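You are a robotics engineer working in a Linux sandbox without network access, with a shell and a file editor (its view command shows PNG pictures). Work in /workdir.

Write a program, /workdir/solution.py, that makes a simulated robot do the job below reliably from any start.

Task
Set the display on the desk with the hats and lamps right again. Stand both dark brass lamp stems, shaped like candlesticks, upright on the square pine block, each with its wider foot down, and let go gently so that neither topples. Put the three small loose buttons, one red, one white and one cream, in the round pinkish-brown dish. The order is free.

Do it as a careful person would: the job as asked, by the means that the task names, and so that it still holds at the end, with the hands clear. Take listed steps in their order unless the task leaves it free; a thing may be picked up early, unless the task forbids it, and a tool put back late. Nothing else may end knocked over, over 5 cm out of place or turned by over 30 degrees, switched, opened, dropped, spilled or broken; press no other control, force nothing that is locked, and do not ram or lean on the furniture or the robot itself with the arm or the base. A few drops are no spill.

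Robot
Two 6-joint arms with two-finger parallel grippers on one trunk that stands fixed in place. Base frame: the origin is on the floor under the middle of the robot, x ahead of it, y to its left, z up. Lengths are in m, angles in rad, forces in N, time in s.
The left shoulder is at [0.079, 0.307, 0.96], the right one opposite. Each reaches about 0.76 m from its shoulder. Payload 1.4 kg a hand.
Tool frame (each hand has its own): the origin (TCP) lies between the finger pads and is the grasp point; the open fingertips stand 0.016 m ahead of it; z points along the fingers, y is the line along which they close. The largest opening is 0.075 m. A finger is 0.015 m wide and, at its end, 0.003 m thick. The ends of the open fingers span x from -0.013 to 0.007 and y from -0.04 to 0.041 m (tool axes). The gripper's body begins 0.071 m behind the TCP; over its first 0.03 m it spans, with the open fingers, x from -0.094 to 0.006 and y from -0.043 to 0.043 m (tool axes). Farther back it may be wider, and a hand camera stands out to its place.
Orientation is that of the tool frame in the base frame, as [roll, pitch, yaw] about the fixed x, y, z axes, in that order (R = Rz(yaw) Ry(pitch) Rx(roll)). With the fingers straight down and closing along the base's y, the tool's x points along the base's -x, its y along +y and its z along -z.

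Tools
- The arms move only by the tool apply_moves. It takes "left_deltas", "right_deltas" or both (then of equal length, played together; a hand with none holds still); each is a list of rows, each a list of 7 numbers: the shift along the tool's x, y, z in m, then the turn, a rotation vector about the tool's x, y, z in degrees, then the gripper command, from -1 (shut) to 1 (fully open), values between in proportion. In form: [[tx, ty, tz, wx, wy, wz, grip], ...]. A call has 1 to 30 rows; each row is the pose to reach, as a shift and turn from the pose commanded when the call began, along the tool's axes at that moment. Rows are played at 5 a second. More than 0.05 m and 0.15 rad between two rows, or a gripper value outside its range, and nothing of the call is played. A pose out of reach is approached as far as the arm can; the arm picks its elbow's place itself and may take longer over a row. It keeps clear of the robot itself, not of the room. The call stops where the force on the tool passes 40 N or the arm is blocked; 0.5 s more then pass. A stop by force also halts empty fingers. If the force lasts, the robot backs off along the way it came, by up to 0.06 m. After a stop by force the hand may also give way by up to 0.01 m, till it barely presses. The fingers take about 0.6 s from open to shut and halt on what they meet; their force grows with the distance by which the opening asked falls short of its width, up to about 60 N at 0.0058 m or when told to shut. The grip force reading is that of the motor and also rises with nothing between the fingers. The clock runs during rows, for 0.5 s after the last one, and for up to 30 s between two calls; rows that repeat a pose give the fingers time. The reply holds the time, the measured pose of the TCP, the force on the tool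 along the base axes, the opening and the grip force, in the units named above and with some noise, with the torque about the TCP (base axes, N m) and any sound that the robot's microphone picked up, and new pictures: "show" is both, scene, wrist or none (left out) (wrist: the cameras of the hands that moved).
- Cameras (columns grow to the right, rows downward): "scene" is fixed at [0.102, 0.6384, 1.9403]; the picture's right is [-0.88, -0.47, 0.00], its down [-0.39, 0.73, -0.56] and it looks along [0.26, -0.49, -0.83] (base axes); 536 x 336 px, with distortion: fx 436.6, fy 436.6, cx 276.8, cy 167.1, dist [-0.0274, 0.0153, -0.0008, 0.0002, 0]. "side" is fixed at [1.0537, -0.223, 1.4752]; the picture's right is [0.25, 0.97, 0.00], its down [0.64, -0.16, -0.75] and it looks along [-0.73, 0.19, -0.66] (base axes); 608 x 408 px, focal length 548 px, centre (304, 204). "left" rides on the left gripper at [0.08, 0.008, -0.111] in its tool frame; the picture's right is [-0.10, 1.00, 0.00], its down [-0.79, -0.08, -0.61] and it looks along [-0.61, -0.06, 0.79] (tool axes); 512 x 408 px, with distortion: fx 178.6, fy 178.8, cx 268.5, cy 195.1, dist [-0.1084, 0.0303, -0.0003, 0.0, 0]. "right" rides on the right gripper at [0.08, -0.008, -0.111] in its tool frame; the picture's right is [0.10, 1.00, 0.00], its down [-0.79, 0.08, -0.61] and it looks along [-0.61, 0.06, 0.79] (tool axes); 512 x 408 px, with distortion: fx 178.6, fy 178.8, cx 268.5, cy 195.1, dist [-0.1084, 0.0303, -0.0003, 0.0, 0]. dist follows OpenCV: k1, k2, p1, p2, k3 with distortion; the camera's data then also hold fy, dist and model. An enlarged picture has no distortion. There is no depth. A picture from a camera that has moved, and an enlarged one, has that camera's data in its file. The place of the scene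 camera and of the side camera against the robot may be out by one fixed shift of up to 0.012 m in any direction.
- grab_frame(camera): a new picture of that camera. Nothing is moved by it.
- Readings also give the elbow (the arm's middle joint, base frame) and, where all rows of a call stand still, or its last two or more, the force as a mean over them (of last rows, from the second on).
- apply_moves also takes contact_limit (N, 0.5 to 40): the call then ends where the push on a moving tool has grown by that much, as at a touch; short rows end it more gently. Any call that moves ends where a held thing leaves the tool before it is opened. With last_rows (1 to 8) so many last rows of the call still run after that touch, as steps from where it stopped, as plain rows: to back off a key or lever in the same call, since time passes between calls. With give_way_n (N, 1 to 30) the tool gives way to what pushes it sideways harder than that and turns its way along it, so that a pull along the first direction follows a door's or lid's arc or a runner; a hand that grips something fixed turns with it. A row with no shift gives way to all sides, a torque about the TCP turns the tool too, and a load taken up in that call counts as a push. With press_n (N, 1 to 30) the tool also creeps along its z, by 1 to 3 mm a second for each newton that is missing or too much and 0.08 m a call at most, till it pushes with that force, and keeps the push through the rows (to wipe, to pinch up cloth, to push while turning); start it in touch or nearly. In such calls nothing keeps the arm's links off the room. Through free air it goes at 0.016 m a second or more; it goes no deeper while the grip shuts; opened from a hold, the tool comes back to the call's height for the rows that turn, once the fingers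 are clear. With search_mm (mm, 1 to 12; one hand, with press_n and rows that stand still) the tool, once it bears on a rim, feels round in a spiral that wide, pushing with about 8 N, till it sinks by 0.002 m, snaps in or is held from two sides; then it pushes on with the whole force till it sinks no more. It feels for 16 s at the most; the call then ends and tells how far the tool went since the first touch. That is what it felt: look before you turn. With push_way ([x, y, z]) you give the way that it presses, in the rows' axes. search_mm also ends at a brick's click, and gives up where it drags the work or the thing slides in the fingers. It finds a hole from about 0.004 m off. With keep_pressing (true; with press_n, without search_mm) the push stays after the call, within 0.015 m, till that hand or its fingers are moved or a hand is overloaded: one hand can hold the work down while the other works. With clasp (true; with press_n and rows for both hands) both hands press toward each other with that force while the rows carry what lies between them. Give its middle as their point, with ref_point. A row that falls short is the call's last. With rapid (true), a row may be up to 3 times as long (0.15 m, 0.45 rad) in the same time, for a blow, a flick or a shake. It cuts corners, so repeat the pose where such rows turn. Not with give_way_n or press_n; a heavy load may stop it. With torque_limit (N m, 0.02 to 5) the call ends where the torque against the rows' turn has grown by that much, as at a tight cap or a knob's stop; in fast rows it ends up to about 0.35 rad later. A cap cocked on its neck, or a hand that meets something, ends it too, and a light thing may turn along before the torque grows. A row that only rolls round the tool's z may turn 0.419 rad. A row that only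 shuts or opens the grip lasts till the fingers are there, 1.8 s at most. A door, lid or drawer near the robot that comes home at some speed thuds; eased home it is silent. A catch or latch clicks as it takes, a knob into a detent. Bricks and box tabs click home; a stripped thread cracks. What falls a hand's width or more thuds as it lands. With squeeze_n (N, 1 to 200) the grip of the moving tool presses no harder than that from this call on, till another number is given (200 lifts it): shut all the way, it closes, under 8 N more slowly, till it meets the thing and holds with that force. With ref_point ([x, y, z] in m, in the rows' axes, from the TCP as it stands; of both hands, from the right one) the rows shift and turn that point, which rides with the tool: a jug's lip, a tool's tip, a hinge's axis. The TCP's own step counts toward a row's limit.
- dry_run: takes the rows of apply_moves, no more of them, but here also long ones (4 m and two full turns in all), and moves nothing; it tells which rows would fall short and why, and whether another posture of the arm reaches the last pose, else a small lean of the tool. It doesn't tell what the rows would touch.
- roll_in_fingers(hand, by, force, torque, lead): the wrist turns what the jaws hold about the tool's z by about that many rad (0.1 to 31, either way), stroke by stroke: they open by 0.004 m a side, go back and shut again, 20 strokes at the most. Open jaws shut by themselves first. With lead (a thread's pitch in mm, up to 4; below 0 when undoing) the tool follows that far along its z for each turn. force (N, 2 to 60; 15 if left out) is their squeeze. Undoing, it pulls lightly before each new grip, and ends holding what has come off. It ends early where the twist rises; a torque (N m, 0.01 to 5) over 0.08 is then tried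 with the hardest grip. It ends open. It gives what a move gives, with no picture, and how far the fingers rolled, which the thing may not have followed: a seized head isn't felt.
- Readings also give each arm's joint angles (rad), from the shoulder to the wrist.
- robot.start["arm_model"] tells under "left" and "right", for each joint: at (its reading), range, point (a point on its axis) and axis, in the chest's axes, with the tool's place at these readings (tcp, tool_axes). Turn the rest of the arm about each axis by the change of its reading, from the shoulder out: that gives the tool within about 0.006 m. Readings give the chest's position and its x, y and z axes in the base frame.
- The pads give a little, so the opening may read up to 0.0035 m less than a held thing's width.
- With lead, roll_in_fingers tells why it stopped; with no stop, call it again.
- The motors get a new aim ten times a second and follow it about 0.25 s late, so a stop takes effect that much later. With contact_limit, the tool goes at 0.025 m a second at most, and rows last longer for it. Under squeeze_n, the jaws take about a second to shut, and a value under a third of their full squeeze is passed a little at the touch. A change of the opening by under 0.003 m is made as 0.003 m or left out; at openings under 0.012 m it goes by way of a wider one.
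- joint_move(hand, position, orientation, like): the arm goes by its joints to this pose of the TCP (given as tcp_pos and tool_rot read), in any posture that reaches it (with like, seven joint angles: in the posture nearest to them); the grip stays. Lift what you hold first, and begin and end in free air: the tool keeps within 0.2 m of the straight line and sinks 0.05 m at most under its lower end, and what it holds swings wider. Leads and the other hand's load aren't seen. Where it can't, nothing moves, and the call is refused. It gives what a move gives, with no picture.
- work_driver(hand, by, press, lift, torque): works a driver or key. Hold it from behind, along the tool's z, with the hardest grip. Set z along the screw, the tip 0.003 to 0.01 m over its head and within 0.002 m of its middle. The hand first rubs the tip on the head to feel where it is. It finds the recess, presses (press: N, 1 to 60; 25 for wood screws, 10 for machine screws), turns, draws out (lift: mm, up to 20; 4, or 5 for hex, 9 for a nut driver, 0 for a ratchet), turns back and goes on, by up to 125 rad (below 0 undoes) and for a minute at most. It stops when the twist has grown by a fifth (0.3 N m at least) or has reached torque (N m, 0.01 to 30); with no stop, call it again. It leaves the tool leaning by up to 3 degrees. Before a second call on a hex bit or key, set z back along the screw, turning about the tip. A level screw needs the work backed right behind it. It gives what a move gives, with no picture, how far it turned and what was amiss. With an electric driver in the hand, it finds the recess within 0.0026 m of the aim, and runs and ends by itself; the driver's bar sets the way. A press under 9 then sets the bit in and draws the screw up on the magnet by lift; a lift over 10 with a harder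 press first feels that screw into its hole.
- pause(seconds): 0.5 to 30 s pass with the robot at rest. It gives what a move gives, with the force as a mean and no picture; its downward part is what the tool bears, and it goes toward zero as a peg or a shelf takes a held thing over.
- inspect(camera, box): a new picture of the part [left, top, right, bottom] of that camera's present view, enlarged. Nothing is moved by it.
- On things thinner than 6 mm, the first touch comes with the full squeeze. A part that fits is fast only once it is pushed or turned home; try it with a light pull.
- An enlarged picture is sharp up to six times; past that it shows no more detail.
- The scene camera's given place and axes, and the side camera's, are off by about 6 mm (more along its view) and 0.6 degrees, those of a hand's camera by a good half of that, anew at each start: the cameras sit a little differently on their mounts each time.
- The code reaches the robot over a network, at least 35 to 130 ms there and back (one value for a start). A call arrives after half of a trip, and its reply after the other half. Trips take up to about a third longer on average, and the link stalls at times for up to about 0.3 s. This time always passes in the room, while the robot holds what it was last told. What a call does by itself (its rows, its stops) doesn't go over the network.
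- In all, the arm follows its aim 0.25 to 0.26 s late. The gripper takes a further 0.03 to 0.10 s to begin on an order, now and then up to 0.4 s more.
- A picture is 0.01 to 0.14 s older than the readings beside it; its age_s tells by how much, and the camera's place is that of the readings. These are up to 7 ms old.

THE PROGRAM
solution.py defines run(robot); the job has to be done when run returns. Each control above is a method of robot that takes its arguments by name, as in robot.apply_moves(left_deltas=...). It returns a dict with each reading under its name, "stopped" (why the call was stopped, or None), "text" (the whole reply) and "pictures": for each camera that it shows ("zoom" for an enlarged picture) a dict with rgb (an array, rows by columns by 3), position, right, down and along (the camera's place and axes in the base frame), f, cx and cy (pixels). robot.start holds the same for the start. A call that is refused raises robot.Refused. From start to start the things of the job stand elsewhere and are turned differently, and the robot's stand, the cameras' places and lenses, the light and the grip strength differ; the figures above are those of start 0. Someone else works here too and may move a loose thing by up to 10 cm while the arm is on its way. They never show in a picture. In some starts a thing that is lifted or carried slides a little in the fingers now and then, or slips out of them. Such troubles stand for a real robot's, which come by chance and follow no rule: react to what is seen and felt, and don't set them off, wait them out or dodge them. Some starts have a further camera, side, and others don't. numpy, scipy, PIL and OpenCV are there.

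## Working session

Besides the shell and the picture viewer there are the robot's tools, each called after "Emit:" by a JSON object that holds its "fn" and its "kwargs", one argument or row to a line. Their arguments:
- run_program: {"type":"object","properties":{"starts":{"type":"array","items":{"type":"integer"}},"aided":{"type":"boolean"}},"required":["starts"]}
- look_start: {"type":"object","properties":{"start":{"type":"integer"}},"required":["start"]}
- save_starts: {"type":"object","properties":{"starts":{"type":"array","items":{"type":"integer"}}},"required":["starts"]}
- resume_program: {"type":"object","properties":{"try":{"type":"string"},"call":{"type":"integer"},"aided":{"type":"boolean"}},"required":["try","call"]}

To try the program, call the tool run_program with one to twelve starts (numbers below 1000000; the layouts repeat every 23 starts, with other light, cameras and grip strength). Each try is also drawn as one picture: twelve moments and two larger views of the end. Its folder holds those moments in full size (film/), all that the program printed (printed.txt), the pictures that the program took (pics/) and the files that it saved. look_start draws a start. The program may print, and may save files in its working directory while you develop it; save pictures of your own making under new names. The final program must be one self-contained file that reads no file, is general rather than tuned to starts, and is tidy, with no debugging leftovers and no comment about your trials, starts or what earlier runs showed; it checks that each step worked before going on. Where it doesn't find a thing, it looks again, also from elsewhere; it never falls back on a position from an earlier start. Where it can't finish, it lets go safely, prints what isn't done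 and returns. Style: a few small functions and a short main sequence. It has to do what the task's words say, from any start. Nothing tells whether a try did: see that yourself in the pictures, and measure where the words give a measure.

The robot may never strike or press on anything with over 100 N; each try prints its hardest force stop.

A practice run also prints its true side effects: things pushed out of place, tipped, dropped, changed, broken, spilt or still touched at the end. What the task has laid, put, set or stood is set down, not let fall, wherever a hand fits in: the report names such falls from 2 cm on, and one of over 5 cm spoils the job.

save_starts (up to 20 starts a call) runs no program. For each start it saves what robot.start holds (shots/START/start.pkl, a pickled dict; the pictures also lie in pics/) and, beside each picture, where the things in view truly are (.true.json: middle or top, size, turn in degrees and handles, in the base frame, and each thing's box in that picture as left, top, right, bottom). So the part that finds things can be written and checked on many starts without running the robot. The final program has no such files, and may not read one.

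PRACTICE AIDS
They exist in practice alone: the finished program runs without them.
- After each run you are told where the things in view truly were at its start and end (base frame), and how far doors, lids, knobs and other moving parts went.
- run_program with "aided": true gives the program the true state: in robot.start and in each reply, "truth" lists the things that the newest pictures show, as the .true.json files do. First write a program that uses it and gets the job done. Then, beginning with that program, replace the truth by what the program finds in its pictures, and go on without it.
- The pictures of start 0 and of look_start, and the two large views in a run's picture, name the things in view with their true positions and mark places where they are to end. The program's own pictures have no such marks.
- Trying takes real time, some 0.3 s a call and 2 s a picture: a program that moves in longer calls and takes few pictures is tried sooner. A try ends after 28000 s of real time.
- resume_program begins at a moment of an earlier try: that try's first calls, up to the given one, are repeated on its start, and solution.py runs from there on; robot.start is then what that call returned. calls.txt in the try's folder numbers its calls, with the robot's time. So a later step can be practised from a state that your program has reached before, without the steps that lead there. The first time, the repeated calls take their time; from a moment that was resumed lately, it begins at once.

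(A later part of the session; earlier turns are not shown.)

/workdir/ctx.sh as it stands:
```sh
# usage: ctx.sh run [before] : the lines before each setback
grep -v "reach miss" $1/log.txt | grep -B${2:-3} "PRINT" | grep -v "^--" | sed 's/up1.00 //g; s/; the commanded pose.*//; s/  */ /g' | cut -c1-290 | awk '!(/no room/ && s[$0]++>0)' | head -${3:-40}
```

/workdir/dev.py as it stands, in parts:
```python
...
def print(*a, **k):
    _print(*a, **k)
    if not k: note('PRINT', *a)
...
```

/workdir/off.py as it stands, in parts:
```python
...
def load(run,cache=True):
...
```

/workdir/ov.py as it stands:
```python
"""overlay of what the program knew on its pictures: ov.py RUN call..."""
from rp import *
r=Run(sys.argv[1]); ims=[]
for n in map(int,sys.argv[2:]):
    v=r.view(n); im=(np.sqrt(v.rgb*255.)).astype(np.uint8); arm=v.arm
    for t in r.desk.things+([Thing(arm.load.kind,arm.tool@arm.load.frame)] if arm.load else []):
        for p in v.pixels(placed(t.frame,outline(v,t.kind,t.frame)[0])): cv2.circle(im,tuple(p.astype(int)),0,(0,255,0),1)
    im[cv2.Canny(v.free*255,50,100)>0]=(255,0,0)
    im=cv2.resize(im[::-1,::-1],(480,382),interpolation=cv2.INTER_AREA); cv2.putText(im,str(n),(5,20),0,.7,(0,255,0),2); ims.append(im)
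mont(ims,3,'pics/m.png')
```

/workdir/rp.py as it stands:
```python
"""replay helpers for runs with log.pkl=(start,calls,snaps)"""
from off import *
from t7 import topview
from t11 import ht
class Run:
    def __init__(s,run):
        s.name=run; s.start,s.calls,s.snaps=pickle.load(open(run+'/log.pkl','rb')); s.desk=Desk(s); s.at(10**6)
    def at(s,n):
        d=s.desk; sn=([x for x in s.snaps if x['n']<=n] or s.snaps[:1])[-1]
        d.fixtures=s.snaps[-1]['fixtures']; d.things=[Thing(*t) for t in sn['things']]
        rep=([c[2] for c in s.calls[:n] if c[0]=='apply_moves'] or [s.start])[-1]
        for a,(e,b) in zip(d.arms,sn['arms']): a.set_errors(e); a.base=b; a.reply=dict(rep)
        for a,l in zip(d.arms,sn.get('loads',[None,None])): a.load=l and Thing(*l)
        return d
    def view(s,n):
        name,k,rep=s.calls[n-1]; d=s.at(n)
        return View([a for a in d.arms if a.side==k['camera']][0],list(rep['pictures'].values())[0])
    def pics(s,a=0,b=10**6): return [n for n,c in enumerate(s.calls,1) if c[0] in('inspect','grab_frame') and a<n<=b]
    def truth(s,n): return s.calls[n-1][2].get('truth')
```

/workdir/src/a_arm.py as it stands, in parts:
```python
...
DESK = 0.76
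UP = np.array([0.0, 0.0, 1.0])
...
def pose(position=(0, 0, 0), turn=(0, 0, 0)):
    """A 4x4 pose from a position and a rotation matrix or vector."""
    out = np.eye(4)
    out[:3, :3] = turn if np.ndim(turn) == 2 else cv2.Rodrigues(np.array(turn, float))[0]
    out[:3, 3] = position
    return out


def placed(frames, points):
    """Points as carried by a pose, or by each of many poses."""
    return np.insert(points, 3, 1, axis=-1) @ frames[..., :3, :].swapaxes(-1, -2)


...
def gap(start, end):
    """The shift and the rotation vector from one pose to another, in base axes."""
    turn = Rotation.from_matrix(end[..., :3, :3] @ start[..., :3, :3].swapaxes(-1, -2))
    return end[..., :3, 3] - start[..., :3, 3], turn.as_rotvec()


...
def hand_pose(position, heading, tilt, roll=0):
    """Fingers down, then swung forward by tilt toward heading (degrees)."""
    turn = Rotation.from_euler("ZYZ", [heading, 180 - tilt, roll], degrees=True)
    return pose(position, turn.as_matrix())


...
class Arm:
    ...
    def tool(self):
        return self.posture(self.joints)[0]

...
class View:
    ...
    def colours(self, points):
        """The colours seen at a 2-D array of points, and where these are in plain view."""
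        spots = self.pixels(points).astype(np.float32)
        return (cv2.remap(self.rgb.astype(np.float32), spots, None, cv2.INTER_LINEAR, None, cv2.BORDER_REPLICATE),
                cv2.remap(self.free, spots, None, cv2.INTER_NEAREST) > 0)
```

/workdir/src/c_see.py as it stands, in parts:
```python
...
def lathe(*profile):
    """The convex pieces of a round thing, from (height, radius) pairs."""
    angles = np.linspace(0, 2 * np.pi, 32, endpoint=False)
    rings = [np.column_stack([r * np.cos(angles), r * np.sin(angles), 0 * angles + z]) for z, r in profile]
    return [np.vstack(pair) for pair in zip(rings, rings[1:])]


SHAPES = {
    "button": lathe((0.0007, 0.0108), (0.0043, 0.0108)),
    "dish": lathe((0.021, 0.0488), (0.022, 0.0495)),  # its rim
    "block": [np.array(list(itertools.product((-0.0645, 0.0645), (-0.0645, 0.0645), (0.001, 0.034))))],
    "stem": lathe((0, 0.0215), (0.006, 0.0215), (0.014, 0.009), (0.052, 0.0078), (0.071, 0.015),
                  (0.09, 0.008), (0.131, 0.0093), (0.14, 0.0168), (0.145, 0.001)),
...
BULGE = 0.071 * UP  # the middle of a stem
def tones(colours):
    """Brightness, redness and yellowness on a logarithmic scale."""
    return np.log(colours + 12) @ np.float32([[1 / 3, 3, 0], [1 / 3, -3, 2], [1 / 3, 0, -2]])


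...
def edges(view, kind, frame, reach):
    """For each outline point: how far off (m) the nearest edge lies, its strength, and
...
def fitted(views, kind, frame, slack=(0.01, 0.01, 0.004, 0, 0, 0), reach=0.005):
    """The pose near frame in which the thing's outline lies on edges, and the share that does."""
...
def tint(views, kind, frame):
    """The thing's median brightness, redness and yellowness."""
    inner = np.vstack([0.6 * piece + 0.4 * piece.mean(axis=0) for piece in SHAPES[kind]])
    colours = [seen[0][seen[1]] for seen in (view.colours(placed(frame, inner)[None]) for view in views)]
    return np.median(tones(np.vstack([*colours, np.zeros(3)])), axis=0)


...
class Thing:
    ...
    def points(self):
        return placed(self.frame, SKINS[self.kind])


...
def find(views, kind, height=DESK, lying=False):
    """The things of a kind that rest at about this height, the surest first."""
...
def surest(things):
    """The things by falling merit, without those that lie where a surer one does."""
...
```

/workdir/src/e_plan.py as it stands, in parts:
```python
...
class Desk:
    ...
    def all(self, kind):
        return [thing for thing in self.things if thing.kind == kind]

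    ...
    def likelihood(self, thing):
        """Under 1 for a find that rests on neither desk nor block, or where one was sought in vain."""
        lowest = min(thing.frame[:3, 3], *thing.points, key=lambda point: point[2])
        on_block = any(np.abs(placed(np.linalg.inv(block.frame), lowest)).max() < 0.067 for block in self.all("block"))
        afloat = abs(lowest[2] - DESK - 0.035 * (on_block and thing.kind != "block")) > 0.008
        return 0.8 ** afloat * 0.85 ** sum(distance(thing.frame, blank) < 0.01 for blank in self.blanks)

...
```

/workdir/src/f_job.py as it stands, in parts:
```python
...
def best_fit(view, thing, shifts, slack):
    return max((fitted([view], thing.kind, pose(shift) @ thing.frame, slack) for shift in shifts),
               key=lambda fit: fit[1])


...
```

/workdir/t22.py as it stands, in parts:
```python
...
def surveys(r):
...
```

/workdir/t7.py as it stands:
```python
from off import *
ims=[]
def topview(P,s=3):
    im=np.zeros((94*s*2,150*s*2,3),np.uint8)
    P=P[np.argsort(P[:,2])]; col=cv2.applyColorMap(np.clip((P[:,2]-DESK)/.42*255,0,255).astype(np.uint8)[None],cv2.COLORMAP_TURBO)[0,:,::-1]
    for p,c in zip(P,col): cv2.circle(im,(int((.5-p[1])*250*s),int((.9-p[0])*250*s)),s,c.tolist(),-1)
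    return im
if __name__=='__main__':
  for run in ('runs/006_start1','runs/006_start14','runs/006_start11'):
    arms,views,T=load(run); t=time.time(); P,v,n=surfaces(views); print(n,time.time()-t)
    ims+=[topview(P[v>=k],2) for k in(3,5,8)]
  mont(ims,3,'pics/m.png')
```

```bash
cd /workdir; grep -v "reach miss" runs/013_start5/log.txt | sed 's/  */ /g; s/up1.00 //g; s/; button.*//' | awk '/best_take/{c++} c>=1' | awk '/PRINT/{p++} p<5' | cut -c1-190 | head -90
```

```text
 best_take stem left [611.5 99.1 839.4] h-20 t50.0 l0.0 rate 0.98 (10s)
50 107s take/grip l 3 [293.9 401. 999.9] h4 t0.9 l1.9 w68.0 g0 [-2 -1 0] 
51 112s take/travel l 24 [551.6 120.3 936.3] h-20 t49.9 l-0.3 w68.0 g0 [-1 0 2] 
52 true brass stem [603. 90. 832.] tilt 0
53 115s take/reach l 7 [583.1 108. 875. ] h-20 t49.1 l-0.2 w68.0 g0 [-4 3 0] 
54 116s take/reach l 3 [594.4 103.6 863. ] h-20 t50.3 l-0.2 w68.0 g0 [-5 2 1] 
55 117s take/reach l 2 [597.9 102.7 855.1] h-20 t50.0 l-0.0 w68.0 g0 [-5 2 1] 
56 true brass stem [603. 90. 832.] tilt 0
57 118s take/reach l 3 [606.4 99.9 844.7] h-20 t50.0 l-0.0 w68.0 g0 [-4 2 1] 
58 119s take/reach l 2 [611.1 98.2 839.2] h-20 t50.1 l-0.0 w68.0 g0 [-4 2 0] 
59 122s take/grip l 3 [613.5 98. 840.7] h-20 t50.5 l0.3 w34.0 g33 [-3 1 1] 
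60 124s take/withdraw l 7 [602.5 101.3 858.9] h-20 t46.0 l0.2 w34.0 g33 [-1 0 -4] 
61 true brass stem [591. 93. 849.] tilt 4
 check_load [591. 107. 783.2] up1.000 in hand [63.2 1.2 43.4] (1s)
 best_put 0.91 (1s)
62 128s put/travel l 10 [514.7 -2.5 921.3] h-34 t45.9 l0.2 w34.0 g34 [ 5 -2 -2] 
63 true brass stem [502. -6. 913.] tilt 4
64 true brass stem [502. -6. 913.] tilt 4
 check_load [504.9 5.9 845.8] up1.000 in hand [63.2 1.2 43.4] (2s)
65 129s put/reach l 4 [514.6 -4.9 904.4] h-34 t45.9 l-0.1 w34.0 g33 [0 1 0] 
66 130s put/reach l 3 [512.7 -4.4 884.5] h-34 t44.8 l-0.4 w34.0 g35 [ 0 -1 -1] 
67 131s put/reach l 2 [513.1 -7.3 876.8] h-34 t44.7 l-0.5 w34.0 g34 [ 3 -2 -2] 
68 133s put/touch_down l 6 [516.5 -9.5 874.5] h-34 t46.5 l-0.5 w34.0 g33 [ 2 -1 1] 
69 true brass stem [504. -14. 869.] tilt 3
70 true brass stem [504. -14. 869.] tilt 3
 check_load [506.9 -2.2 798.8] up1.000 in hand [63.2 1.2 43.4] (1s)
71 136s release/grip l 8 [517.3 -10.4 873.8] h-34 t47.1 l-1.0 w68.0 g0 [0 0 0] 
72 140s release/withdraw l 13 [469. 22.9 960.2] h-34 t46.5 l-1.1 w68.0 g0 [ 0 -1 -3] 
73 true brass stem [501. -11. 867.] tilt 0
 best_take stem left [ 433.4 -271.8 844.4] h-100 t70.0 l0.0 rate 0.22 (3s)
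74 144s take/grip l 3 [469. 22.9 960.2] h-34 t46.5 l-1.1 w68.0 g0 [ 0 0 -3] 
75 156s take/travel l 21 [ 446. -197.1 923.3] h-100 t70.0 l0.4 w68.0 g0 [-5 4 0] 
76 true brass stem [ 426. -254. 832.] tilt 0
77 158s take/reach l 6 [ 440.9 -229.3 876.9] h-101 t70.1 l0.4 w68.0 g0 [-6 5 2] 
78 160s take/reach l 3 [ 442.4 -237.6 860. ] h-100 t70.0 l-0.1 w68.0 g0 [-6 7 1] 
79 161s take/reach l 2 [ 438.7 -242.7 852.7] h-100 t70.0 l-0.0 w68.0 g0 [-6 6 1] 
80 true brass stem [ 426. -254. 832.] tilt 0
81 163s take/reach l 8 [ 437.8 -263.4 850.3] h-100 t70.7 l0.7 w68.0 g0 [-6 7 2] 
82 165s take/reach l 4 [ 436. -267.9 843.8] h-100 t69.9 l-0.2 w68.0 g0 [-10 11 2] 
83 167s take/grip l 3 [ 434.9 -269.1 843. ] h-100 t70.0 l-0.1 w30.5 g35 [ 4 -3 1] 
84 169s take/withdraw l 8 [ 429.6 -260.4 853. ] h-99 t66.6 l-4.0 w30.5 g35 [-1 1 -3] 
PRINT Looking again: the left hand falls short
85 171s recover/withdraw r 5 [ 332.7 -231.1 1025. ] h6 t6.1 l0.6 w75.0 g0 [-3 -1 -2] 
86 true brass stem [ 419. -246. 843.] tilt 5
 check_load [ 428.5 -232.6 770.7] up0.996 in hand [86.6 0. 7.9] (1s)
87 173s recover/withdraw l 6 [ 429.5 -260.5 879.3] h-99 t66.8 l-3.6 w30.5 g35 [-2 2 -4] 
 take_stock button [ 571. -184.9 760.3] m0.85
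92 true brass stem [ 420. -246. 870.] tilt 5
 check_load [ 428.8 -233.1 796.8] up0.996 in hand [86.6 0. 7.9] (28s)
 best_put 0.93 (2s)
93 188s put/travel l 18 [ 496.4 -180.6 901. ] h-72 t64.1 l-1.2 w30.5 g35 [ 0 0 -4] 
94 192s put/travel l 17 [513.1 -14. 924. ] h-34 t69.9 l-0.5 w30.5 g36 [ 5 -3 -3] 
95 true brass stem [488. -12. 910.] tilt 1
96 true brass stem [488. -12. 910.] tilt 1
 check_load [494.3 -2.1 840. ] up1.000 in hand [86.6 0. 7.9] (1s)
97 193s put/reach l 4 [521. -7.2 913.4] h-33 t71.4 l-0.5 w30.5 g35 [0 0 0] 
98 194s put/reach l 3 [521.5 -5.2 896.8] h-34 t70.5 l-0.2 w30.5 g35 [ 0 0 -1] 
99 195s put/reach l 2 [521.1 -4.3 889.8] h-34 t70.3 l-0.0 w30.5 g35 [1 0 2] 
100 197s put/touch_down l 6 [520.9 -4.3 881.1] h-34 t70.9 l-0.0 w30.5 g35 [ 0 -1 2] 
101 true brass stem [497. -3. 868.] tilt 0
102 true brass stem [497. -3. 868.] tilt 0
 check_load [503.6 7.3 796.8] up1.000 in hand [86.6 0. 7.9] (2s)
103 200s release/grip l 8 [524.9 -5.7 888.3] h-34 t73.1 l0.0 w68.5 g0 [-1 1 1] 
104 203s release/withdraw l 13 [461.2 38.2 943.9] h-34 t72.6 l-0.1 w68.5 g0 [ 1 0 -3] 
105 true brass stem [497. -3. 867.] tilt 0
 best_take stem left [563.4 345.8 781.7] h66 t-7.1 l-19.9 rate 0.96 (2s)
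106 206s take/grip l 3 [461.2 38.2 943.9] h-34 t72.6 l-0.1 w68.5 g0 [ 0 0 -3] 
107 215s take/travel l 29 [544.6 364.4 906.8] h65 t-6.2 l-20.7 w68.5 g0 [-6 -2 -1] 
108 true brass stem [497. -3. 867.] tilt 0
PRINT Looking again: the stem is not seen where it was
 take_stock block [462.8 2.9 760.9] m0.84; dish [ 501.8 -123.7 760.8] m0.81; stem [504.1 3.4 795.4] m0.85; stem [685.8 379.8 814.4] up-0.31 m0.46
 best_take stem left [646.7 322.3 794.4] h54 t43.4 l-5.1 rate 0.95 (2s)
136 288s take/grip l 3 [ 289.7 403.2 1000.9] h4 t0.4 l2.3 w68.5 g0 [-2 -1 -1] 
137 293s take/travel l 21 [605.6 282. 889.5] h54 t42.7 l-4.2 w68.5 g0 [-6 2 -1] 
138 true brass stem [497. -3. 867.] tilt 0
139 295s take/reach l 7 [630.5 298.6 840.1] h55 t43.7 l-5.5 w68.5 g0 [-10 2 0] 
140 296s take/reach l 3 [637.1 306.8 823.3] h54 t44.2 l-5.7 w68.5 g0 [-11 2 2] 
141 298s take/reach l 2 [635.1 307.7 812.2] h54 t43.3 l-5.0 w68.5 g0 [-6 1 0] 
142 true brass stem [497. -3. 867.] tilt 0
143 299s take/reach l 3 [641.3 316.4 796.3] h54 t42.9 l-4.5 w68.5 g0 [-7 1 0] 
144 300s take/reach l 2 [648.8 318.3 796.2] h54 t43.5 l-5.7 w68.5 g0 [-4 1 2] 
145 301s take/reach l 2 [647.8 318.4 796. ] h54 t43.3 l-5.3 w68.5 g0 [-1 0 1] 
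146 304s take/grip l 3 [647.2 319. 792.6] h54 t43.4 l-5.1 w0.0 g45 [ 4 -1 1] 
147 306s take/withdraw l 7 [642.8 319. 824.1] h54 t42.4 l-3.6 w0.0 g45 [ 0 -1 -2] 
PRINT Looking again: the stem is not in the fingers
148 308s release/grip l 8 [643.8 319.4 829.8] h54 t42.4 l-3.6 w68.0 g0 [-2 -1 -1] 
149 312s release/withdraw l 16 [609.4 278.4 926.2] h54 t42.2 l-3.9 w68.0 g0 [-1 1 -2] 
 take_stock block [462.9 2.9 760.8] m0.83; dish [ 501.5 -124.2 760.7] m0.76; stem [505.6 3.3 794.8] m0.86; stem [842.5 486.2 798.2] up0.21 m0.36
 best_take button right [ 472.7 -285.2 775.8] h35 t0.0 l0.0 rate 0.78 (10s)
179 391s take/grip r 3 [ 322.8 -234.1 998.5] h5 t4.1 l-0.2 w38.0 g0 [-3 0 -2] 
```

```bash
cd /workdir; for s in 22 19 17; do echo == $s; sh ctx.sh runs/013_start$s 5 40 | sed 's/take_stock.*; stem [^;]*; b/ stock b/' | cut -c1-170; done
```

```text
== 22
82 158s take/reach l 3 [ 434.1 -184.2 845.5] h-90 t60.5 l0.5 w68.2 g0 [-6 8 2] 
83 158s take/reach l 2 [ 434.1 -182.4 843.4] h-90 t60.2 l0.2 w68.2 g0 [-4 2 1] 
84 159s take/reach l 2 [ 432.2 -182.2 841.2] h-90 t59.8 l-0.2 w68.2 g0 [-2 3 1] 
85 162s take/grip l 3 [ 432.3 -181.9 840.7] h-90 t59.8 l-0.1 w32.8 g36 [-1 1 2] 
86 164s take/withdraw l 7 [ 425.9 -173. 851.9] h-89 t56.2 l-3.5 w32.8 g37 [ 0 0 -5] 
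PRINT Looking again: the left hand falls short
110 true brass stem [572. 175. 777.] tilt 93
111 208s take/reach l 3 [537.3 392.5 799.8] h59 t38.6 l0.9 w67.6 g0 [-4 -1 0] 
112 209s take/reach l 2 [541.5 398. 796.6] h59 t39.1 l0.1 w67.6 g0 [-5 0 1] 
113 212s take/grip l 3 [545.2 398.6 797.2] h59 t39.3 l-0.5 w0.0 g16 [ 0 -1 1] 
114 214s take/withdraw l 7 [540.7 398. 834.4] h58 t38.4 l0.7 w0.0 g16 [ 0 0 -2] 
PRINT Looking again: the stem is not in the fingers
== 19
80 154s take/reach l 5 [682. 200.9 846.9] h-10 t61.0 l-0.0 w67.9 g0 [-10 2 2] 
81 155s take/reach l 3 [686.9 198.8 840.9] h-10 t60.2 l-0.2 w67.9 g0 [-6 1 2] 
82 156s take/reach l 2 [687.5 201. 840.6] h-10 t59.9 l-0.1 w67.9 g0 [-6 0 2] 
83 158s take/grip l 3 [687.3 202.2 840.3] h-10 t59.8 l0.1 w30.0 g34 [-4 1 2] 
84 160s take/withdraw l 7 [674.2 204.4 846.5] h-10 t54.4 l0.1 w30.0 g33 [ 0 0 -4] 
PRINT Looking again: the left hand falls short
119 true brass stem [657. 212. 832.] tilt 0
120 250s take/reach l 4 [648.6 205. 841.8] h-10 t50.2 l-0.1 w67.9 g0 [-6 1 0] 
121 252s take/reach l 3 [654.7 203.8 839.1] h-10 t49.8 l-0.0 w67.9 g0 [-3 0 1] 
122 254s take/grip l 3 [654.8 204.5 839.1] h-10 t49.8 l0.2 w32.4 g35 [-4 1 0] 
123 256s take/withdraw l 7 [650.9 205.8 873.9] h-10 t48.1 l0.2 w24.7 g26 [ 0 -1 0] stopped in row 7 (left hand): the held thing left the tool
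PRINT Looking again: stopped in row 7 (left hand): the held thing left the tool
 best_take button right [618.5 -99.8 777.7] h-5 t40.0 l0.0 rate 0.74 (7s)
176 381s park/travel l 27 [ 265.8 429.2 1001.9] h-1 t-3.9 l0.7 w68.2 g0 [-2 -3 -2] 
177 383s take/grip r 3 [ 322.7 -113.9 1021.2] h-7 t18.0 l10.7 w37.2 g0 [1 0 1] 
178 388s take/travel r 19 [595.5 -98.3 821.1] h-5 t40.0 l0.3 w37.2 g0 [-5 -2 1] 
179 true red button [642. -95. 762.] tilt 0
PRINT Looking again: the button is not seen where it was
263 568s straddle/touch_down r 4 [627.6 -95.7 770.6] h60 t40.1 l-0.1 w32.4 g1 [-7 -2 5] 
264 true red button [642. -95. 762.] tilt 0
 straddle [-3. 1. -1.5] (36s)
265 570s take/grip r 3 [630.4 -93.4 770.1] h60 t40.8 l-0.1 w0.0 g1 [2 0 4] 
266 573s take/withdraw r 11 [ 608.8 -109. 775.3] h60 t38.6 l1.9 w0.0 g0 [-2 0 -2] 
PRINT Looking again: the button is not in the fingers
328 695s straddle/touch_down r 4 [ 629.5 -115.8 769.1] h45 t40.7 l-0.1 w32.9 g0 [-5 -2 4] 
329 true red button [ 643. -117. 762.] tilt 0
 straddle [-1.6 1. -1.5] (107s)
330 698s take/grip r 3 [ 631.3 -113.3 769.9] h45 t41.2 l0.2 w0.0 g0 [-7 -3 3] 
331 700s take/withdraw r 9 [ 609.3 -126.8 778.9] h45 t39.0 l1.2 w0.0 g0 [ 9 3 -3] 
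PRINT Looking again: the button is not in the fingers
== 17
61 128s take/reach l 2 [512.4 118.2 841.5] h-20 t50.1 l0.0 w68.0 g0 [-3 2 0] 
62 129s take/reach l 2 [512.4 118.2 841.5] h-20 t50.1 l0.0 w68.0 g0 [-1 1 1] 
63 130s take/reach l 2 [513.2 118.9 841.7] h-20 t50.5 l0.3 w68.0 g0 [0 0 2] 
64 132s take/grip l 3 [512.5 118.7 840. ] h-20 t50.6 l0.2 w34.0 g36 [2 0 2] 
65 134s take/withdraw l 7 [510.4 119.3 879.6] h-20 t49.6 l0.3 w25.3 g23 [-3 1 0] stopped in row 7 (left hand): the held thing left the tool
PRINT Looking again: stopped in row 7 (left hand): the held thing left the tool
217 455s put/reach r 2 [ 479.7 -135.7 786.7] h60 t20.2 l0.2 w20.7 g11 [-3 -1 2] 
218 true eam button [ 483. -142. 776.] tilt 41
219 457s release/grip r 8 [ 481.6 -136. 787. ] h60 t20.5 l-0.0 w30.8 g0 [0 0 1] 
220 460s release/withdraw r 13 [ 463.8 -159.9 885.9] h60 t18.9 l1.2 w30.8 g0 [ 0 0 -4] 
221 true eam button [ 484. -145. 771.] tilt 32
PRINT Looking again: the button is not seen where it was
  stock button [ 478. -114.8 765.5] m0.74; button [ 484.8 -132.8 764.6] m0.71; button [ 650.3 -161.4 762.3] m0.66 (31s)
 best_take button right [ 644.7 -165.2 777.5] h45 t40.1 l-4.6 rate 0.11 (7s)
250 538s take/grip r 3 [ 326.8 -325.5 995.3] h3 t1.8 l0.1 w37.6 g0 [-2 0 -1] 
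251 547s take/travel r 28 [ 626.2 -177.3 820.2] h45 t39.9 l-4.0 w37.6 g0 [-6 0 2] 
252 true red button [ 497. -134. 766.] tilt 0
PRINT Looking again: the button is not seen where it was
253 551s recover/withdraw r 14 [ 586.8 -208.7 904. ] h45 t38.8 l-3.5 w37.6 g0 [ 0 0 -2] 
  stock button [ 477.8 -115.7 766.2] m0.81; button [ 485.6 -133.3 764.7] m0.69; button [ 650.3 -161.4 762.3] m0.50 (27s)
  stock button [ 478. -115.4 766.4] m0.76; button [ 483.7 -133. 766.6] m0.73; button [ 653.2 -162.7 758.6] m0.65 (26s)
PRINT Looking again: there is no room to take the button
  stock button [ 477.9 -116.1 766.1] m0.78; button [ 484.7 -133.4 765.4] m0.77; button [ 661.6 -165.7 753.2] m0.71 (23s)
  stock button [ 478. -115.2 765.5] m0.78; button [ 483.7 -133.1 766.2] m0.73; button [ 661.6 -165.7 753.2] m0.50 (30s)
  stock button [ 478.4 -115.4 765.3] m0.76; button [ 482. -134.2 768. ] m0.65; button [ 658. -164.7 755.5] m0.55 (27s)
```

```bash
cd /workdir; f() { grep -v "reach miss" runs/013_start$1/log.txt | sed 's/  */ /g; s/up1.00 //g; s/; button.*//; s/block.*dish[^;]*;//' | grep -A$3 "^$2 " | cut -c1-170; }; f 22 86 14; echo; f 19 84 8; echo; f 17 65 4; python ov.py runs/013_start19 179 264 329 85; cp pics/m.png pics/a.png; python ov.py runs/013_start17 252; cp pics/m.png pics/b.png;  python ov.py runs/013_start22 $(python -c "
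from rp import *
print(Run('runs/013_start22').pics(86)[0])"); python -c "
import cv2,numpy as np
a=cv2.imread('pics/a.png'); a[382:,480:960]=cv2.imread('pics/b.png')[:382,:480]; a[382:,960:]=cv2.imread('pics/m.png')[:382,:480]; cv2.imwrite('pics/m.png',a)"
```

```text
86 164s take/withdraw l 7 [ 425.9 -173. 851.9] h-89 t56.2 l-3.5 w32.8 g37 [ 0 0 -5] 
PRINT Looking again: the left hand falls short
87 true brass stem [ 433. -153. 842.] tilt 5
 check_load [ 420.9 -155.5 772. ] up0.996 in hand [76.2 0. 30. ] (1s)
88 166s recover/withdraw l 7 [ 424.5 -170.9 903.3] h-89 t56.3 l-3.3 w32.8 g36 [ 0 1 -5] 
 take_stock button [ 455.6 -237. 757.7] m0.88
91 true brass stem [ 431. -151. 895.] tilt 4
 check_load [ 419.7 -153.5 823.4] up0.996 in hand [76.2 0. 30. ] (21s)
 best_put 0.94 (2s)
92 179s put/travel l 18 [490.8 48.8 922.2] h-27 t59.2 l-1.4 w32.8 g36 [ 4 -4 -2] 
93 true brass stem [485. 61. 912.] tilt 1
94 true brass stem [485. 61. 912.] tilt 1
 check_load [474. 55.7 843.2] up0.998 in hand [77.2 0.6 24.9] (2s)
95 181s put/reach l 4 [498.8 52.2 900.3] h-26 t57.7 l-1.4 w32.8 g36 [-2 1 -1] 
96 182s put/reach l 3 [506.7 52.8 888.1] h-25 t56.8 l-1.1 w32.8 g36 [-4 1 -2] 

84 160s take/withdraw l 7 [674.2 204.4 846.5] h-10 t54.4 l0.1 w30.0 g33 [ 0 0 -4] 
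PRINT Looking again: the left hand falls short
85 true brass stem [664. 211. 838.] tilt 5
 check_load [654.5 208. 767. ] up0.995 in hand [76.2 0. 30. ] (1s)
86 163s release/grip l 8 [684.5 202.6 870.9] h-10 t57.7 l0.1 w67.9 g0 [ 0 0 -2] 
87 166s release/withdraw l 16 [617.7 213. 954.1] h-10 t58.2 l0.2 w67.9 g0 [ 0 0 -3] 
 take_stock  stem [545.9 60.1 793.2] m0.70; stem [645.1 204.9 758.1] m0.69
 best_take stem left [646.8 204.6 837.9] h-10 t50.0 l0.0 rate 0.98 (3s)
112 238s take/grip l 3 [ 268.5 434. 1002.4] h-1 t-3.5 l1.4 w67.9 g0 [-1 -1 -1] 

65 134s take/withdraw l 7 [510.4 119.3 879.6] h-20 t49.6 l0.3 w25.3 g23 [-3 1 0] stopped in row 7 (left hand): the held thing left the tool; the commanded pose is now the
PRINT Looking again: stopped in row 7 (left hand): the held thing left the tool; the commanded pose is now the measured one
66 true brass stem [499. 115. 833.] tilt 1
 check_load [504.1 122.9 751.6] up0.997 in hand [102.1 0.4 77.5] (1s)
67 137s release/grip l 8 [510.3 119.4 879.1] h-20 t49.5 l0.3 w68.0 g0 [-1 0 0] 
```

View /workdir/pics/m.png

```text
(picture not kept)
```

```bash
cd /workdir; for k in stem block dish; do echo $k; cat runs/010_*/log.txt runs/009_*/log.txt | grep "fitted $k" | grep -o "m0\.[0-9]*" | sort | head -14 | tr '\n' ' '; echo; done
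cat > t47.py <<'E'
"""true and phantom buttons and stems in surveys: merit, tint, tint relative to the surroundings"""
from t22 import *
rows=[]
for run in sys.argv[2:]:
    r=Run('runs/'+run); S=surveys(r)
    for ns in (S[0][::2],S[-1][-14:]):
        d=r.at(0); views=[r.view(n) for n in ns]; T={}
        tr=[t for n in ns for t in r.truth(n) if 'centre' in t]
        g=np.array([t['centre'] for t in tr if 'plinth' in t['name']][0])-placed(r.at(0).all('block')[0].frame,.0175*UP)
        for kind,lying in (('button',0),('stem',0),('stem',1)):
            C=np.array([t['centre'] for t in tr if kind in t['name']])-g
            for t in surest([t for rise in (0,.015,.035) for t in find(views,kind,DESK+rise,lying)]):
                mid=t.points.mean(0) if kind=='button' else placed(t.frame,BULGE)
                ring=np.vstack([p*[1.45,1.45,1] for p in SHAPES[kind]]) if kind=='button' else np.vstack(lathe((.02,.025),(.05,.025),(.09,.025),(.12,.025)))
                out=np.median(tones(np.vstack([c[s] for c,s in (v.colours(placed(t.frame,ring)[None]) for v in views)]+[np.zeros(3)])),0); tn=tint(views,kind,t.frame)
                nv=sum(len(edges(v,kind,t.frame,.001))>0 for v in views)
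                rows.append((run,kind,lying,np.linalg.norm(C-mid,axis=1).min()<.012,t.merit,d.likelihood(t),tn,tn-out,mid,nv/len(views)))
pickle.dump(rows,open(sys.argv[1],'wb'))
E
(OMP_NUM_THREADS=1 python t47.py cache/a.pkl 013_start{1,4,5,7,13,17} 010_start{6,8} &  OMP_NUM_THREADS=1 python t47.py cache/b.pkl 013_start{19,20,21,22} 010_start{12,14} 009_start{10,11}; wait)
```

```text
stem
m0.28 m0.28 m0.29 m0.29 m0.32 m0.32 m0.32 m0.33 m0.33 m0.35 m0.36 m0.36 m0.36 m0.38 
block
m0.17 m0.19 m0.22 m0.24 m0.29 m0.39 m0.41 m0.44 m0.45 m0.46 m0.46 m0.46 m0.52 m0.52 
dish
m0.42 m0.43 m0.45 m0.45 m0.49 m0.55 m0.58 m0.60 m0.64 m0.65 m0.65 m0.66 m0.66 m0.66 
```

```bash
cd /workdir; for k in stem dish; do cat runs/010_*/log.txt | grep "fitted $k" | grep -o "m0\.[0-9]*" | sort | head -12 | tr '\n' ' '; echo; done; python - <<'E'
import pickle,numpy as np
np.set_printoptions(precision=2,suppress=True,linewidth=200)
R=pickle.load(open('cache/a.pkl','rb'))+pickle.load(open('cache/b.pkl','rb'))
for kind,ly in (('button',0),('stem',0),('stem',1)):
  for true in (1,0):
    S=[x for x in R if x[1:4]==(kind,ly,true) and x[6][1]<1.8]
    if not S: continue
    A=np.array([[x[4],x[4]*x[5],*x[6],*x[7],x[9]] for x in S]); print(kind,ly,'true' if true else 'phantom',len(S)); print(np.percentile(A,[0,10,50,90,100],axis=0))
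for x in R:
    if not x[3] and x[4]>(.6 if x[1]=='button' else .54): print(x[0],x[1],x[2],'%.2f'%x[4],x[5],x[6],x[7],x[8],'%.2f'%x[9])
E
```

```text
m0.63 m0.64 m0.64 m0.64 m0.65 m0.66 m0.67 m0.67 m0.69 m0.69 m0.69 m0.70 
m0.49 m0.58 m0.66 m0.67 m0.68 m0.70 m0.71 m0.71 m0.72 m0.72 m0.74 m0.77 
button 0 true 59
[[ 0.54  0.54  4.49 -0.02 -0.01  0.38 -0.93 -0.58  0.64]
 [ 0.65  0.64  4.9   0.    0.    0.48 -0.79 -0.53  0.71]
 [ 0.76  0.76  5.45  0.07  0.08  0.92 -0.62 -0.18  0.86]
 [ 0.85  0.85  5.56  0.31  0.42  1.24 -0.46 -0.03  1.  ]
 [ 0.92  0.92  5.58  0.43  0.5   1.43 -0.19 -0.02  1.  ]]
button 0 phantom 93
[[ 0.45  0.36  4.34 -0.02 -0.21 -0.64 -0.83 -0.61  0.21]
 [ 0.48  0.39  4.5   0.09 -0.07 -0.12 -0.55 -0.35  0.23]
 [ 0.55  0.47  4.83  0.26  0.27  0.4  -0.23 -0.13  0.64]
 [ 0.64  0.63  5.33  0.48  0.53  0.79 -0.04  0.04  0.93]
 [ 0.83  0.83  5.53  0.55  0.75  1.33  0.2   0.25  1.  ]]
stem 0 true 63
[[ 0.6   0.6   2.91  0.21  0.5  -1.35 -0.49 -0.17  0.71]
 [ 0.67  0.67  2.98  0.33  0.55 -1.27 -0.39 -0.1   0.79]
 [ 0.71  0.71  3.08  0.53  0.61 -1.13 -0.14  0.04  1.  ]
 [ 0.78  0.78  4.12  0.61  0.76 -0.07  0.01  0.21  1.  ]
 [ 0.83  0.83  4.27  0.71  0.82  0.2   0.07  0.26  1.  ]]
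stem 0 phantom 16
[[ 0.46  0.37  3.    0.37  0.36 -1.31 -0.33 -0.12  0.07]
 [ 0.46  0.37  3.01  0.49  0.45 -1.24 -0.29 -0.08  0.46]
 [ 0.5   0.4   3.06  0.63  0.59 -1.05  0.    0.06  0.93]
 [ 0.53  0.45  3.53  0.87  0.64  0.1   0.34  0.13  1.  ]
 [ 0.57  0.51  4.23  1.04  0.73  0.2   0.5   0.26  1.  ]]
stem 1 phantom 85
[[ 0.45  0.36  3.08  0.44  0.36 -1.26 -0.16 -0.05  0.5 ]
 [ 0.45  0.36  3.26  0.64  0.41 -0.68 -0.07 -0.03  0.71]
 [ 0.46  0.37  3.93  0.81  0.52 -0.08  0.04  0.    0.79]
 [ 0.5   0.46  4.31  0.99  0.65  0.12  0.17  0.06  0.93]
 [ 0.54  0.51  5.01  1.24  0.71  0.6   0.41  0.2   1.  ]]
013_start1 button 0 0.67 0.8 [ 4.52 -0.02 -0.21] [-0.03 -0.55 -0.48] [ 0.28 -0.3   0.79] 0.36
013_start1 button 0 0.65 1.0 [ 4.51 -0.02 -0.19] [-0.02 -0.46 -0.39] [ 0.29 -0.31  0.76] 0.36
013_start4 button 0 0.61 0.8 [4.41 0.25 0.73] [ 0.25 -0.25  0.04] [ 0.53 -0.19  0.77] 0.79
013_start4 button 0 0.62 1.0 [5.08 0.53 0.37] [ 0.73 -0.25 -0.16] [ 0.64 -0.17  0.76] 0.86
013_start5 button 0 0.63 1.0 [5.21 0.48 0.35] [ 0.61 -0.24 -0.13] [ 0.67 -0.17  0.76] 0.86
013_start5 button 0 0.62 1.0 [5.21 0.49 0.36] [ 0.62 -0.23 -0.14] [ 0.67 -0.17  0.76] 1.00
013_start7 button 0 0.62 1.0 [5.08 0.47 0.36] [ 0.73 -0.28 -0.17] [ 0.65 -0.2   0.76] 0.79
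013_start13 button 0 0.61 0.8 [5.27 0.22 0.04] [ 0.41 -0.49 -0.04] [ 0.5  -0.08  0.79] 1.00
013_start17 button 0 0.69 1.0 [5.01 0.55 0.39] [ 0.64 -0.25 -0.15] [ 0.65 -0.16  0.76] 0.71
010_start6 button 0 0.72 1.0 [3.55 3.34 0.27] [-0.38  2.14 -0.47] [ 0.52 -0.38  0.76] 0.64
010_start6 button 0 0.69 1.0 [5.49 0.08 0.09] [ 0.38 -0.41 -0.28] [ 0.42 -0.29  0.76] 0.71
010_start8 button 0 0.63 0.8 [ 4.5   0.14 -0.09] [-0.16 -0.25 -0.36] [ 0.27 -0.27  0.8 ] 0.21
013_start20 button 0 0.63 0.8 [4.64 0.35 0.34] [ 0.55 -0.05 -0.06] [0.86 0.37 0.8 ] 0.36
013_start20 button 0 0.63 1.0 [5.13 0.53 0.37] [ 0.66 -0.27 -0.16] [ 0.66 -0.19  0.76] 0.79
013_start21 button 0 0.61 0.8 [4.73 0.42 0.36] [ 0.65 -0.08 -0.07] [0.86 0.39 0.79] 0.36
013_start21 button 0 0.63 0.8 [ 4.34  0.09 -0.08] [-0.25 -0.36 -0.31] [ 0.3  -0.29  0.78] 0.21
013_start22 button 0 0.66 0.8 [ 4.67  0.05 -0.17] [ 0.16 -0.51 -0.49] [ 0.29 -0.29  0.79] 0.29
013_start22 button 0 0.64 1.0 [ 4.49  0.04 -0.15] [ 0.26 -0.55 -0.46] [ 0.3  -0.3   0.77] 0.29
010_start12 button 0 0.62 1.0 [5.06 0.54 0.38] [ 0.71 -0.29 -0.18] [ 0.62 -0.14  0.76] 0.86
010_start14 button 0 0.83 1.0 [4.88 0.35 0.45] [ 0.85 -0.64 -0.35] [ 0.6  -0.21  0.76] 0.71
010_start14 button 0 0.81 1.0 [5.1  0.18 0.17] [ 1.03 -0.83 -0.61] [ 0.55 -0.14  0.76] 0.86
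009_start10 button 0 0.61 0.8 [5.44 0.18 0.06] [ 0.35 -0.29 -0.21] [ 0.37 -0.12  0.77] 0.57
009_start11 button 0 0.70 1.0 [5.05 0.24 0.2 ] [ 0.8  -0.46 -0.45] [ 0.53 -0.42  0.76] 0.57
009_start11 button 0 0.68 1.0 [5.09 0.22 0.19] [ 0.25 -0.18 -0.16] [ 0.81 -0.13  0.76] 0.57
009_start11 button 0 0.61 0.8 [4.97 0.42 0.31] [ 0.4  -0.09 -0.13] [ 0.78 -0.11  0.77] 0.71
009_start11 stem 0 0.57 0.8 [3.1  0.74 0.65] [-0.88  0.09  0.12] [ 0.5  -0.08  0.85] 0.93
```

```bash
cd /workdir; cat > t48.py <<'E'
from rp import *
import glob
np.set_printoptions(precision=1)
for run in sys.argv[1:]:
    r=Run('runs/'+run); held=None
    for n,(name,k,rep) in enumerate(r.calls,1):
        if k.get('squeeze_n')==40:
            side='left' if 'left_deltas' in k else 'right'; d=r.at(n); arm=[a for a in d.arms if a.side==side][0]
            if arm.tool[2,3]<.82: continue
            tilt=min((20,35,50,60,70),key=lambda t:abs(t-np.degrees(np.arccos(-arm.tool[2,2])))); held=np.linalg.inv(hand_pose([0,0,.14],0,tilt)@pose([.045,0,.04]))
            tr=min((t for t in r.truth(r.pics(0,n)[-1]) if 'stem' in t['name']),key=lambda t:np.linalg.norm(t['centre']-arm.tool[:3,3])); g=tr['centre']-placed(arm.tool@held,.0725*UP); print(run,'t',tilt,end=' ')
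        elif held is not None and name=='apply_moves' and rep[side+'_grip_width']>.05: held=None; print()
        elif held is not None and name=='inspect' and k['camera']==side and r.calls[n][0]!='inspect':
            v=r.view(n); arm=v.arm; th=Thing('stem',arm.tool@held)
            f0,m0=fitted([v],'stem',th.frame,(.002,.002,.002,0,0,0)); f,m=best_fit(v,th,np.outer(range(7),-.01*UP),(.004,.004,.004,.05,.05,.05))
            tr=min((t for t in r.truth(n) if 'stem' in t['name']),key=lambda t:np.linalg.norm(t['centre']-arm.tool[:3,3]))
            print('| dz%.0f dt%.0f: %.2f(%.0f) %.2f(%.0f,%.0f)'%((tr['centre']-g-placed(th.frame,.0725*UP))[2]*1e3,tr['tilt']-np.degrees(np.arccos(th.frame[2,2])),m0,(f0-th.frame)[2,3]*1e3,m,(f-th.frame)[2,3]*1e3,np.degrees(np.linalg.norm(gap(f,th.frame)[1]))),end=' ')
E
OMP_NUM_THREADS=1 python t48.py 013_start{1,4,5,7,13,17,19,20,21} 009_start6 | cut -c1-200
```

```text
013_start1 t 50 | dz0 dt0: 0.77(1) 0.77(1,2) | dz1 dt0: 0.78(1) 0.82(2,4) | dz0 dt-0: 0.78(0) 0.79(1,4) 
013_start1 t 50 | dz0 dt0: 0.76(-1) 0.71(-2,1) | dz0 dt0: 0.77(-2) 0.83(-2,4) | dz0 dt0: 0.79(-3) 0.80(-1,3) 
013_start4 t 50 | dz-2 dt1: 0.71(-2) 0.74(-1,1) | dz1 dt1: 0.72(-2) 0.74(0,1) | dz2 dt-0: 0.75(-2) 0.77(-1,1) 
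013_start4 t 60 | dz-25 dt-2: 0.42(0) 0.63(-20,1) | dz-27 dt1: 0.47(-0) 0.83(-23,2) | dz-26 dt1: 0.49(-0) 0.78(-23,2) 
013_start5 t 50 | dz-1 dt0: 0.76(2) 0.84(4,5) | dz0 dt-0: 0.76(2) 0.83(4,6) | dz3 dt-1: 0.76(1) 0.82(5,5) 
013_start5 t 70 | dz-1 dt-0: 0.78(0) 0.83(0,2) | dz0 dt0: 0.76(2) 0.84(1,1) | dz-3 dt0: 0.83(1) 0.89(4,2) | dz-2 dt-1: 0.82(1) 0.87(3,1) 
013_start7 t 50 | dz-1 dt1: 0.76(0) 0.83(2,3) | dz-1 dt-0: 0.76(1) 0.80(2,3) | dz1 dt-0: 0.77(1) 0.80(2,4) 
013_start7 t 60 | dz-1 dt1: 0.73(-1) 0.73(-2,0) | dz1 dt1: 0.74(-0) 0.77(-0,1) | dz-1 dt0: 0.78(-2) 0.80(0,4) | dz1 dt0: 0.78(-1) 0.81(1,4) 
013_start13 t 50 | dz0 dt0: 0.72(-1) 0.74(-0,3) | dz-1 dt0: 0.80(-2) 0.81(-2,1) | dz-1 dt1: 0.82(-2) 0.83(-3,3) 
013_start13 t 70 | dz-1 dt-1: 0.70(2) 0.81(6,2) | dz3 dt1: 0.64(3) 0.79(6,3) | dz3 dt-1: 0.63(3) 0.79(6,3) 
013_start17 t 50 | dz-39 dt0: 0.33(-0) 0.61(-48,5) 
013_start17 t 50 | dz-1 dt1: 0.73(1) 0.78(1,3) | dz-1 dt-0: 0.74(1) 0.79(2,3) | dz1 dt-1: 0.80(0) 0.80(1,3) 
013_start17 t 50 | dz-0 dt-0: 0.79(0) 0.77(-1,1) | dz-1 dt0: 0.78(-1) 0.78(-1,3) | dz0 dt-0: 0.80(-1) 0.79(-1,3) 
013_start19 t 50 | dz-0 dt1: 0.69(-1) 0.76(-0,3) | dz1 dt-0: 0.74(-2) 0.79(-1,2) | dz2 dt-1: 0.72(-2) 0.79(-1,2) 
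013_start19 t 60 | dz-1 dt-1: 0.66(1) 0.68(2,1) 
013_start19 t 50 | dz-34 dt-2: 0.27(0) 0.50(-48,2) 
013_start19 t 50 | dz-2 dt-0: 0.70(1) 0.83(4,4) | dz0 dt-0: 0.68(2) 0.80(5,4) | dz1 dt-0: 0.70(1) 0.80(4,4) 
013_start20 t 50 | dz-0 dt-0: 0.70(1) 0.75(3,1) | dz2 dt0: 0.68(1) 0.75(4,2) | dz2 dt-0: 0.72(1) 0.77(3,3) 
013_start20 t 70 | dz1 dt0: 0.71(-1) 0.84(-0,2) | dz-1 dt0: 0.80(-1) 0.83(-0,2) | dz-0 dt0: 0.80(-1) 0.89(1,2) 
013_start21 t 50 | dz-1 dt-1: 0.69(2) 0.77(4,2) | dz0 dt0: 0.68(2) 0.76(4,5) | dz2 dt-0: 0.70(2) 0.76(4,5) 
013_start21 t 50 | dz-0 dt-0: 0.80(-0) 0.84(2,3) | dz-1 dt-0: 0.81(-1) 0.83(1,3) | dz-1 dt0: 0.80(-1) 0.84(1,3) 
009_start6 t 50 | dz-39 dt2: 0.45(1) 0.59(-58,2) | dz-40 dt2: 0.42(1) 0.63(-58,3) | dz-39 dt-1: 0.44(0) 0.67(-48,4) | dz-39 dt1: 0.41(2) 0.61(-50,4) | dz-37 dt0: 0.40(-0) 0.61(-59,3) | dz-37 dt-1: 0.3
009_start6 t 50 | dz-1 dt0: 0.75(1) 0.72(2,1) | dz-0 dt-0: 0.74(1) 0.74(2,1) 
```

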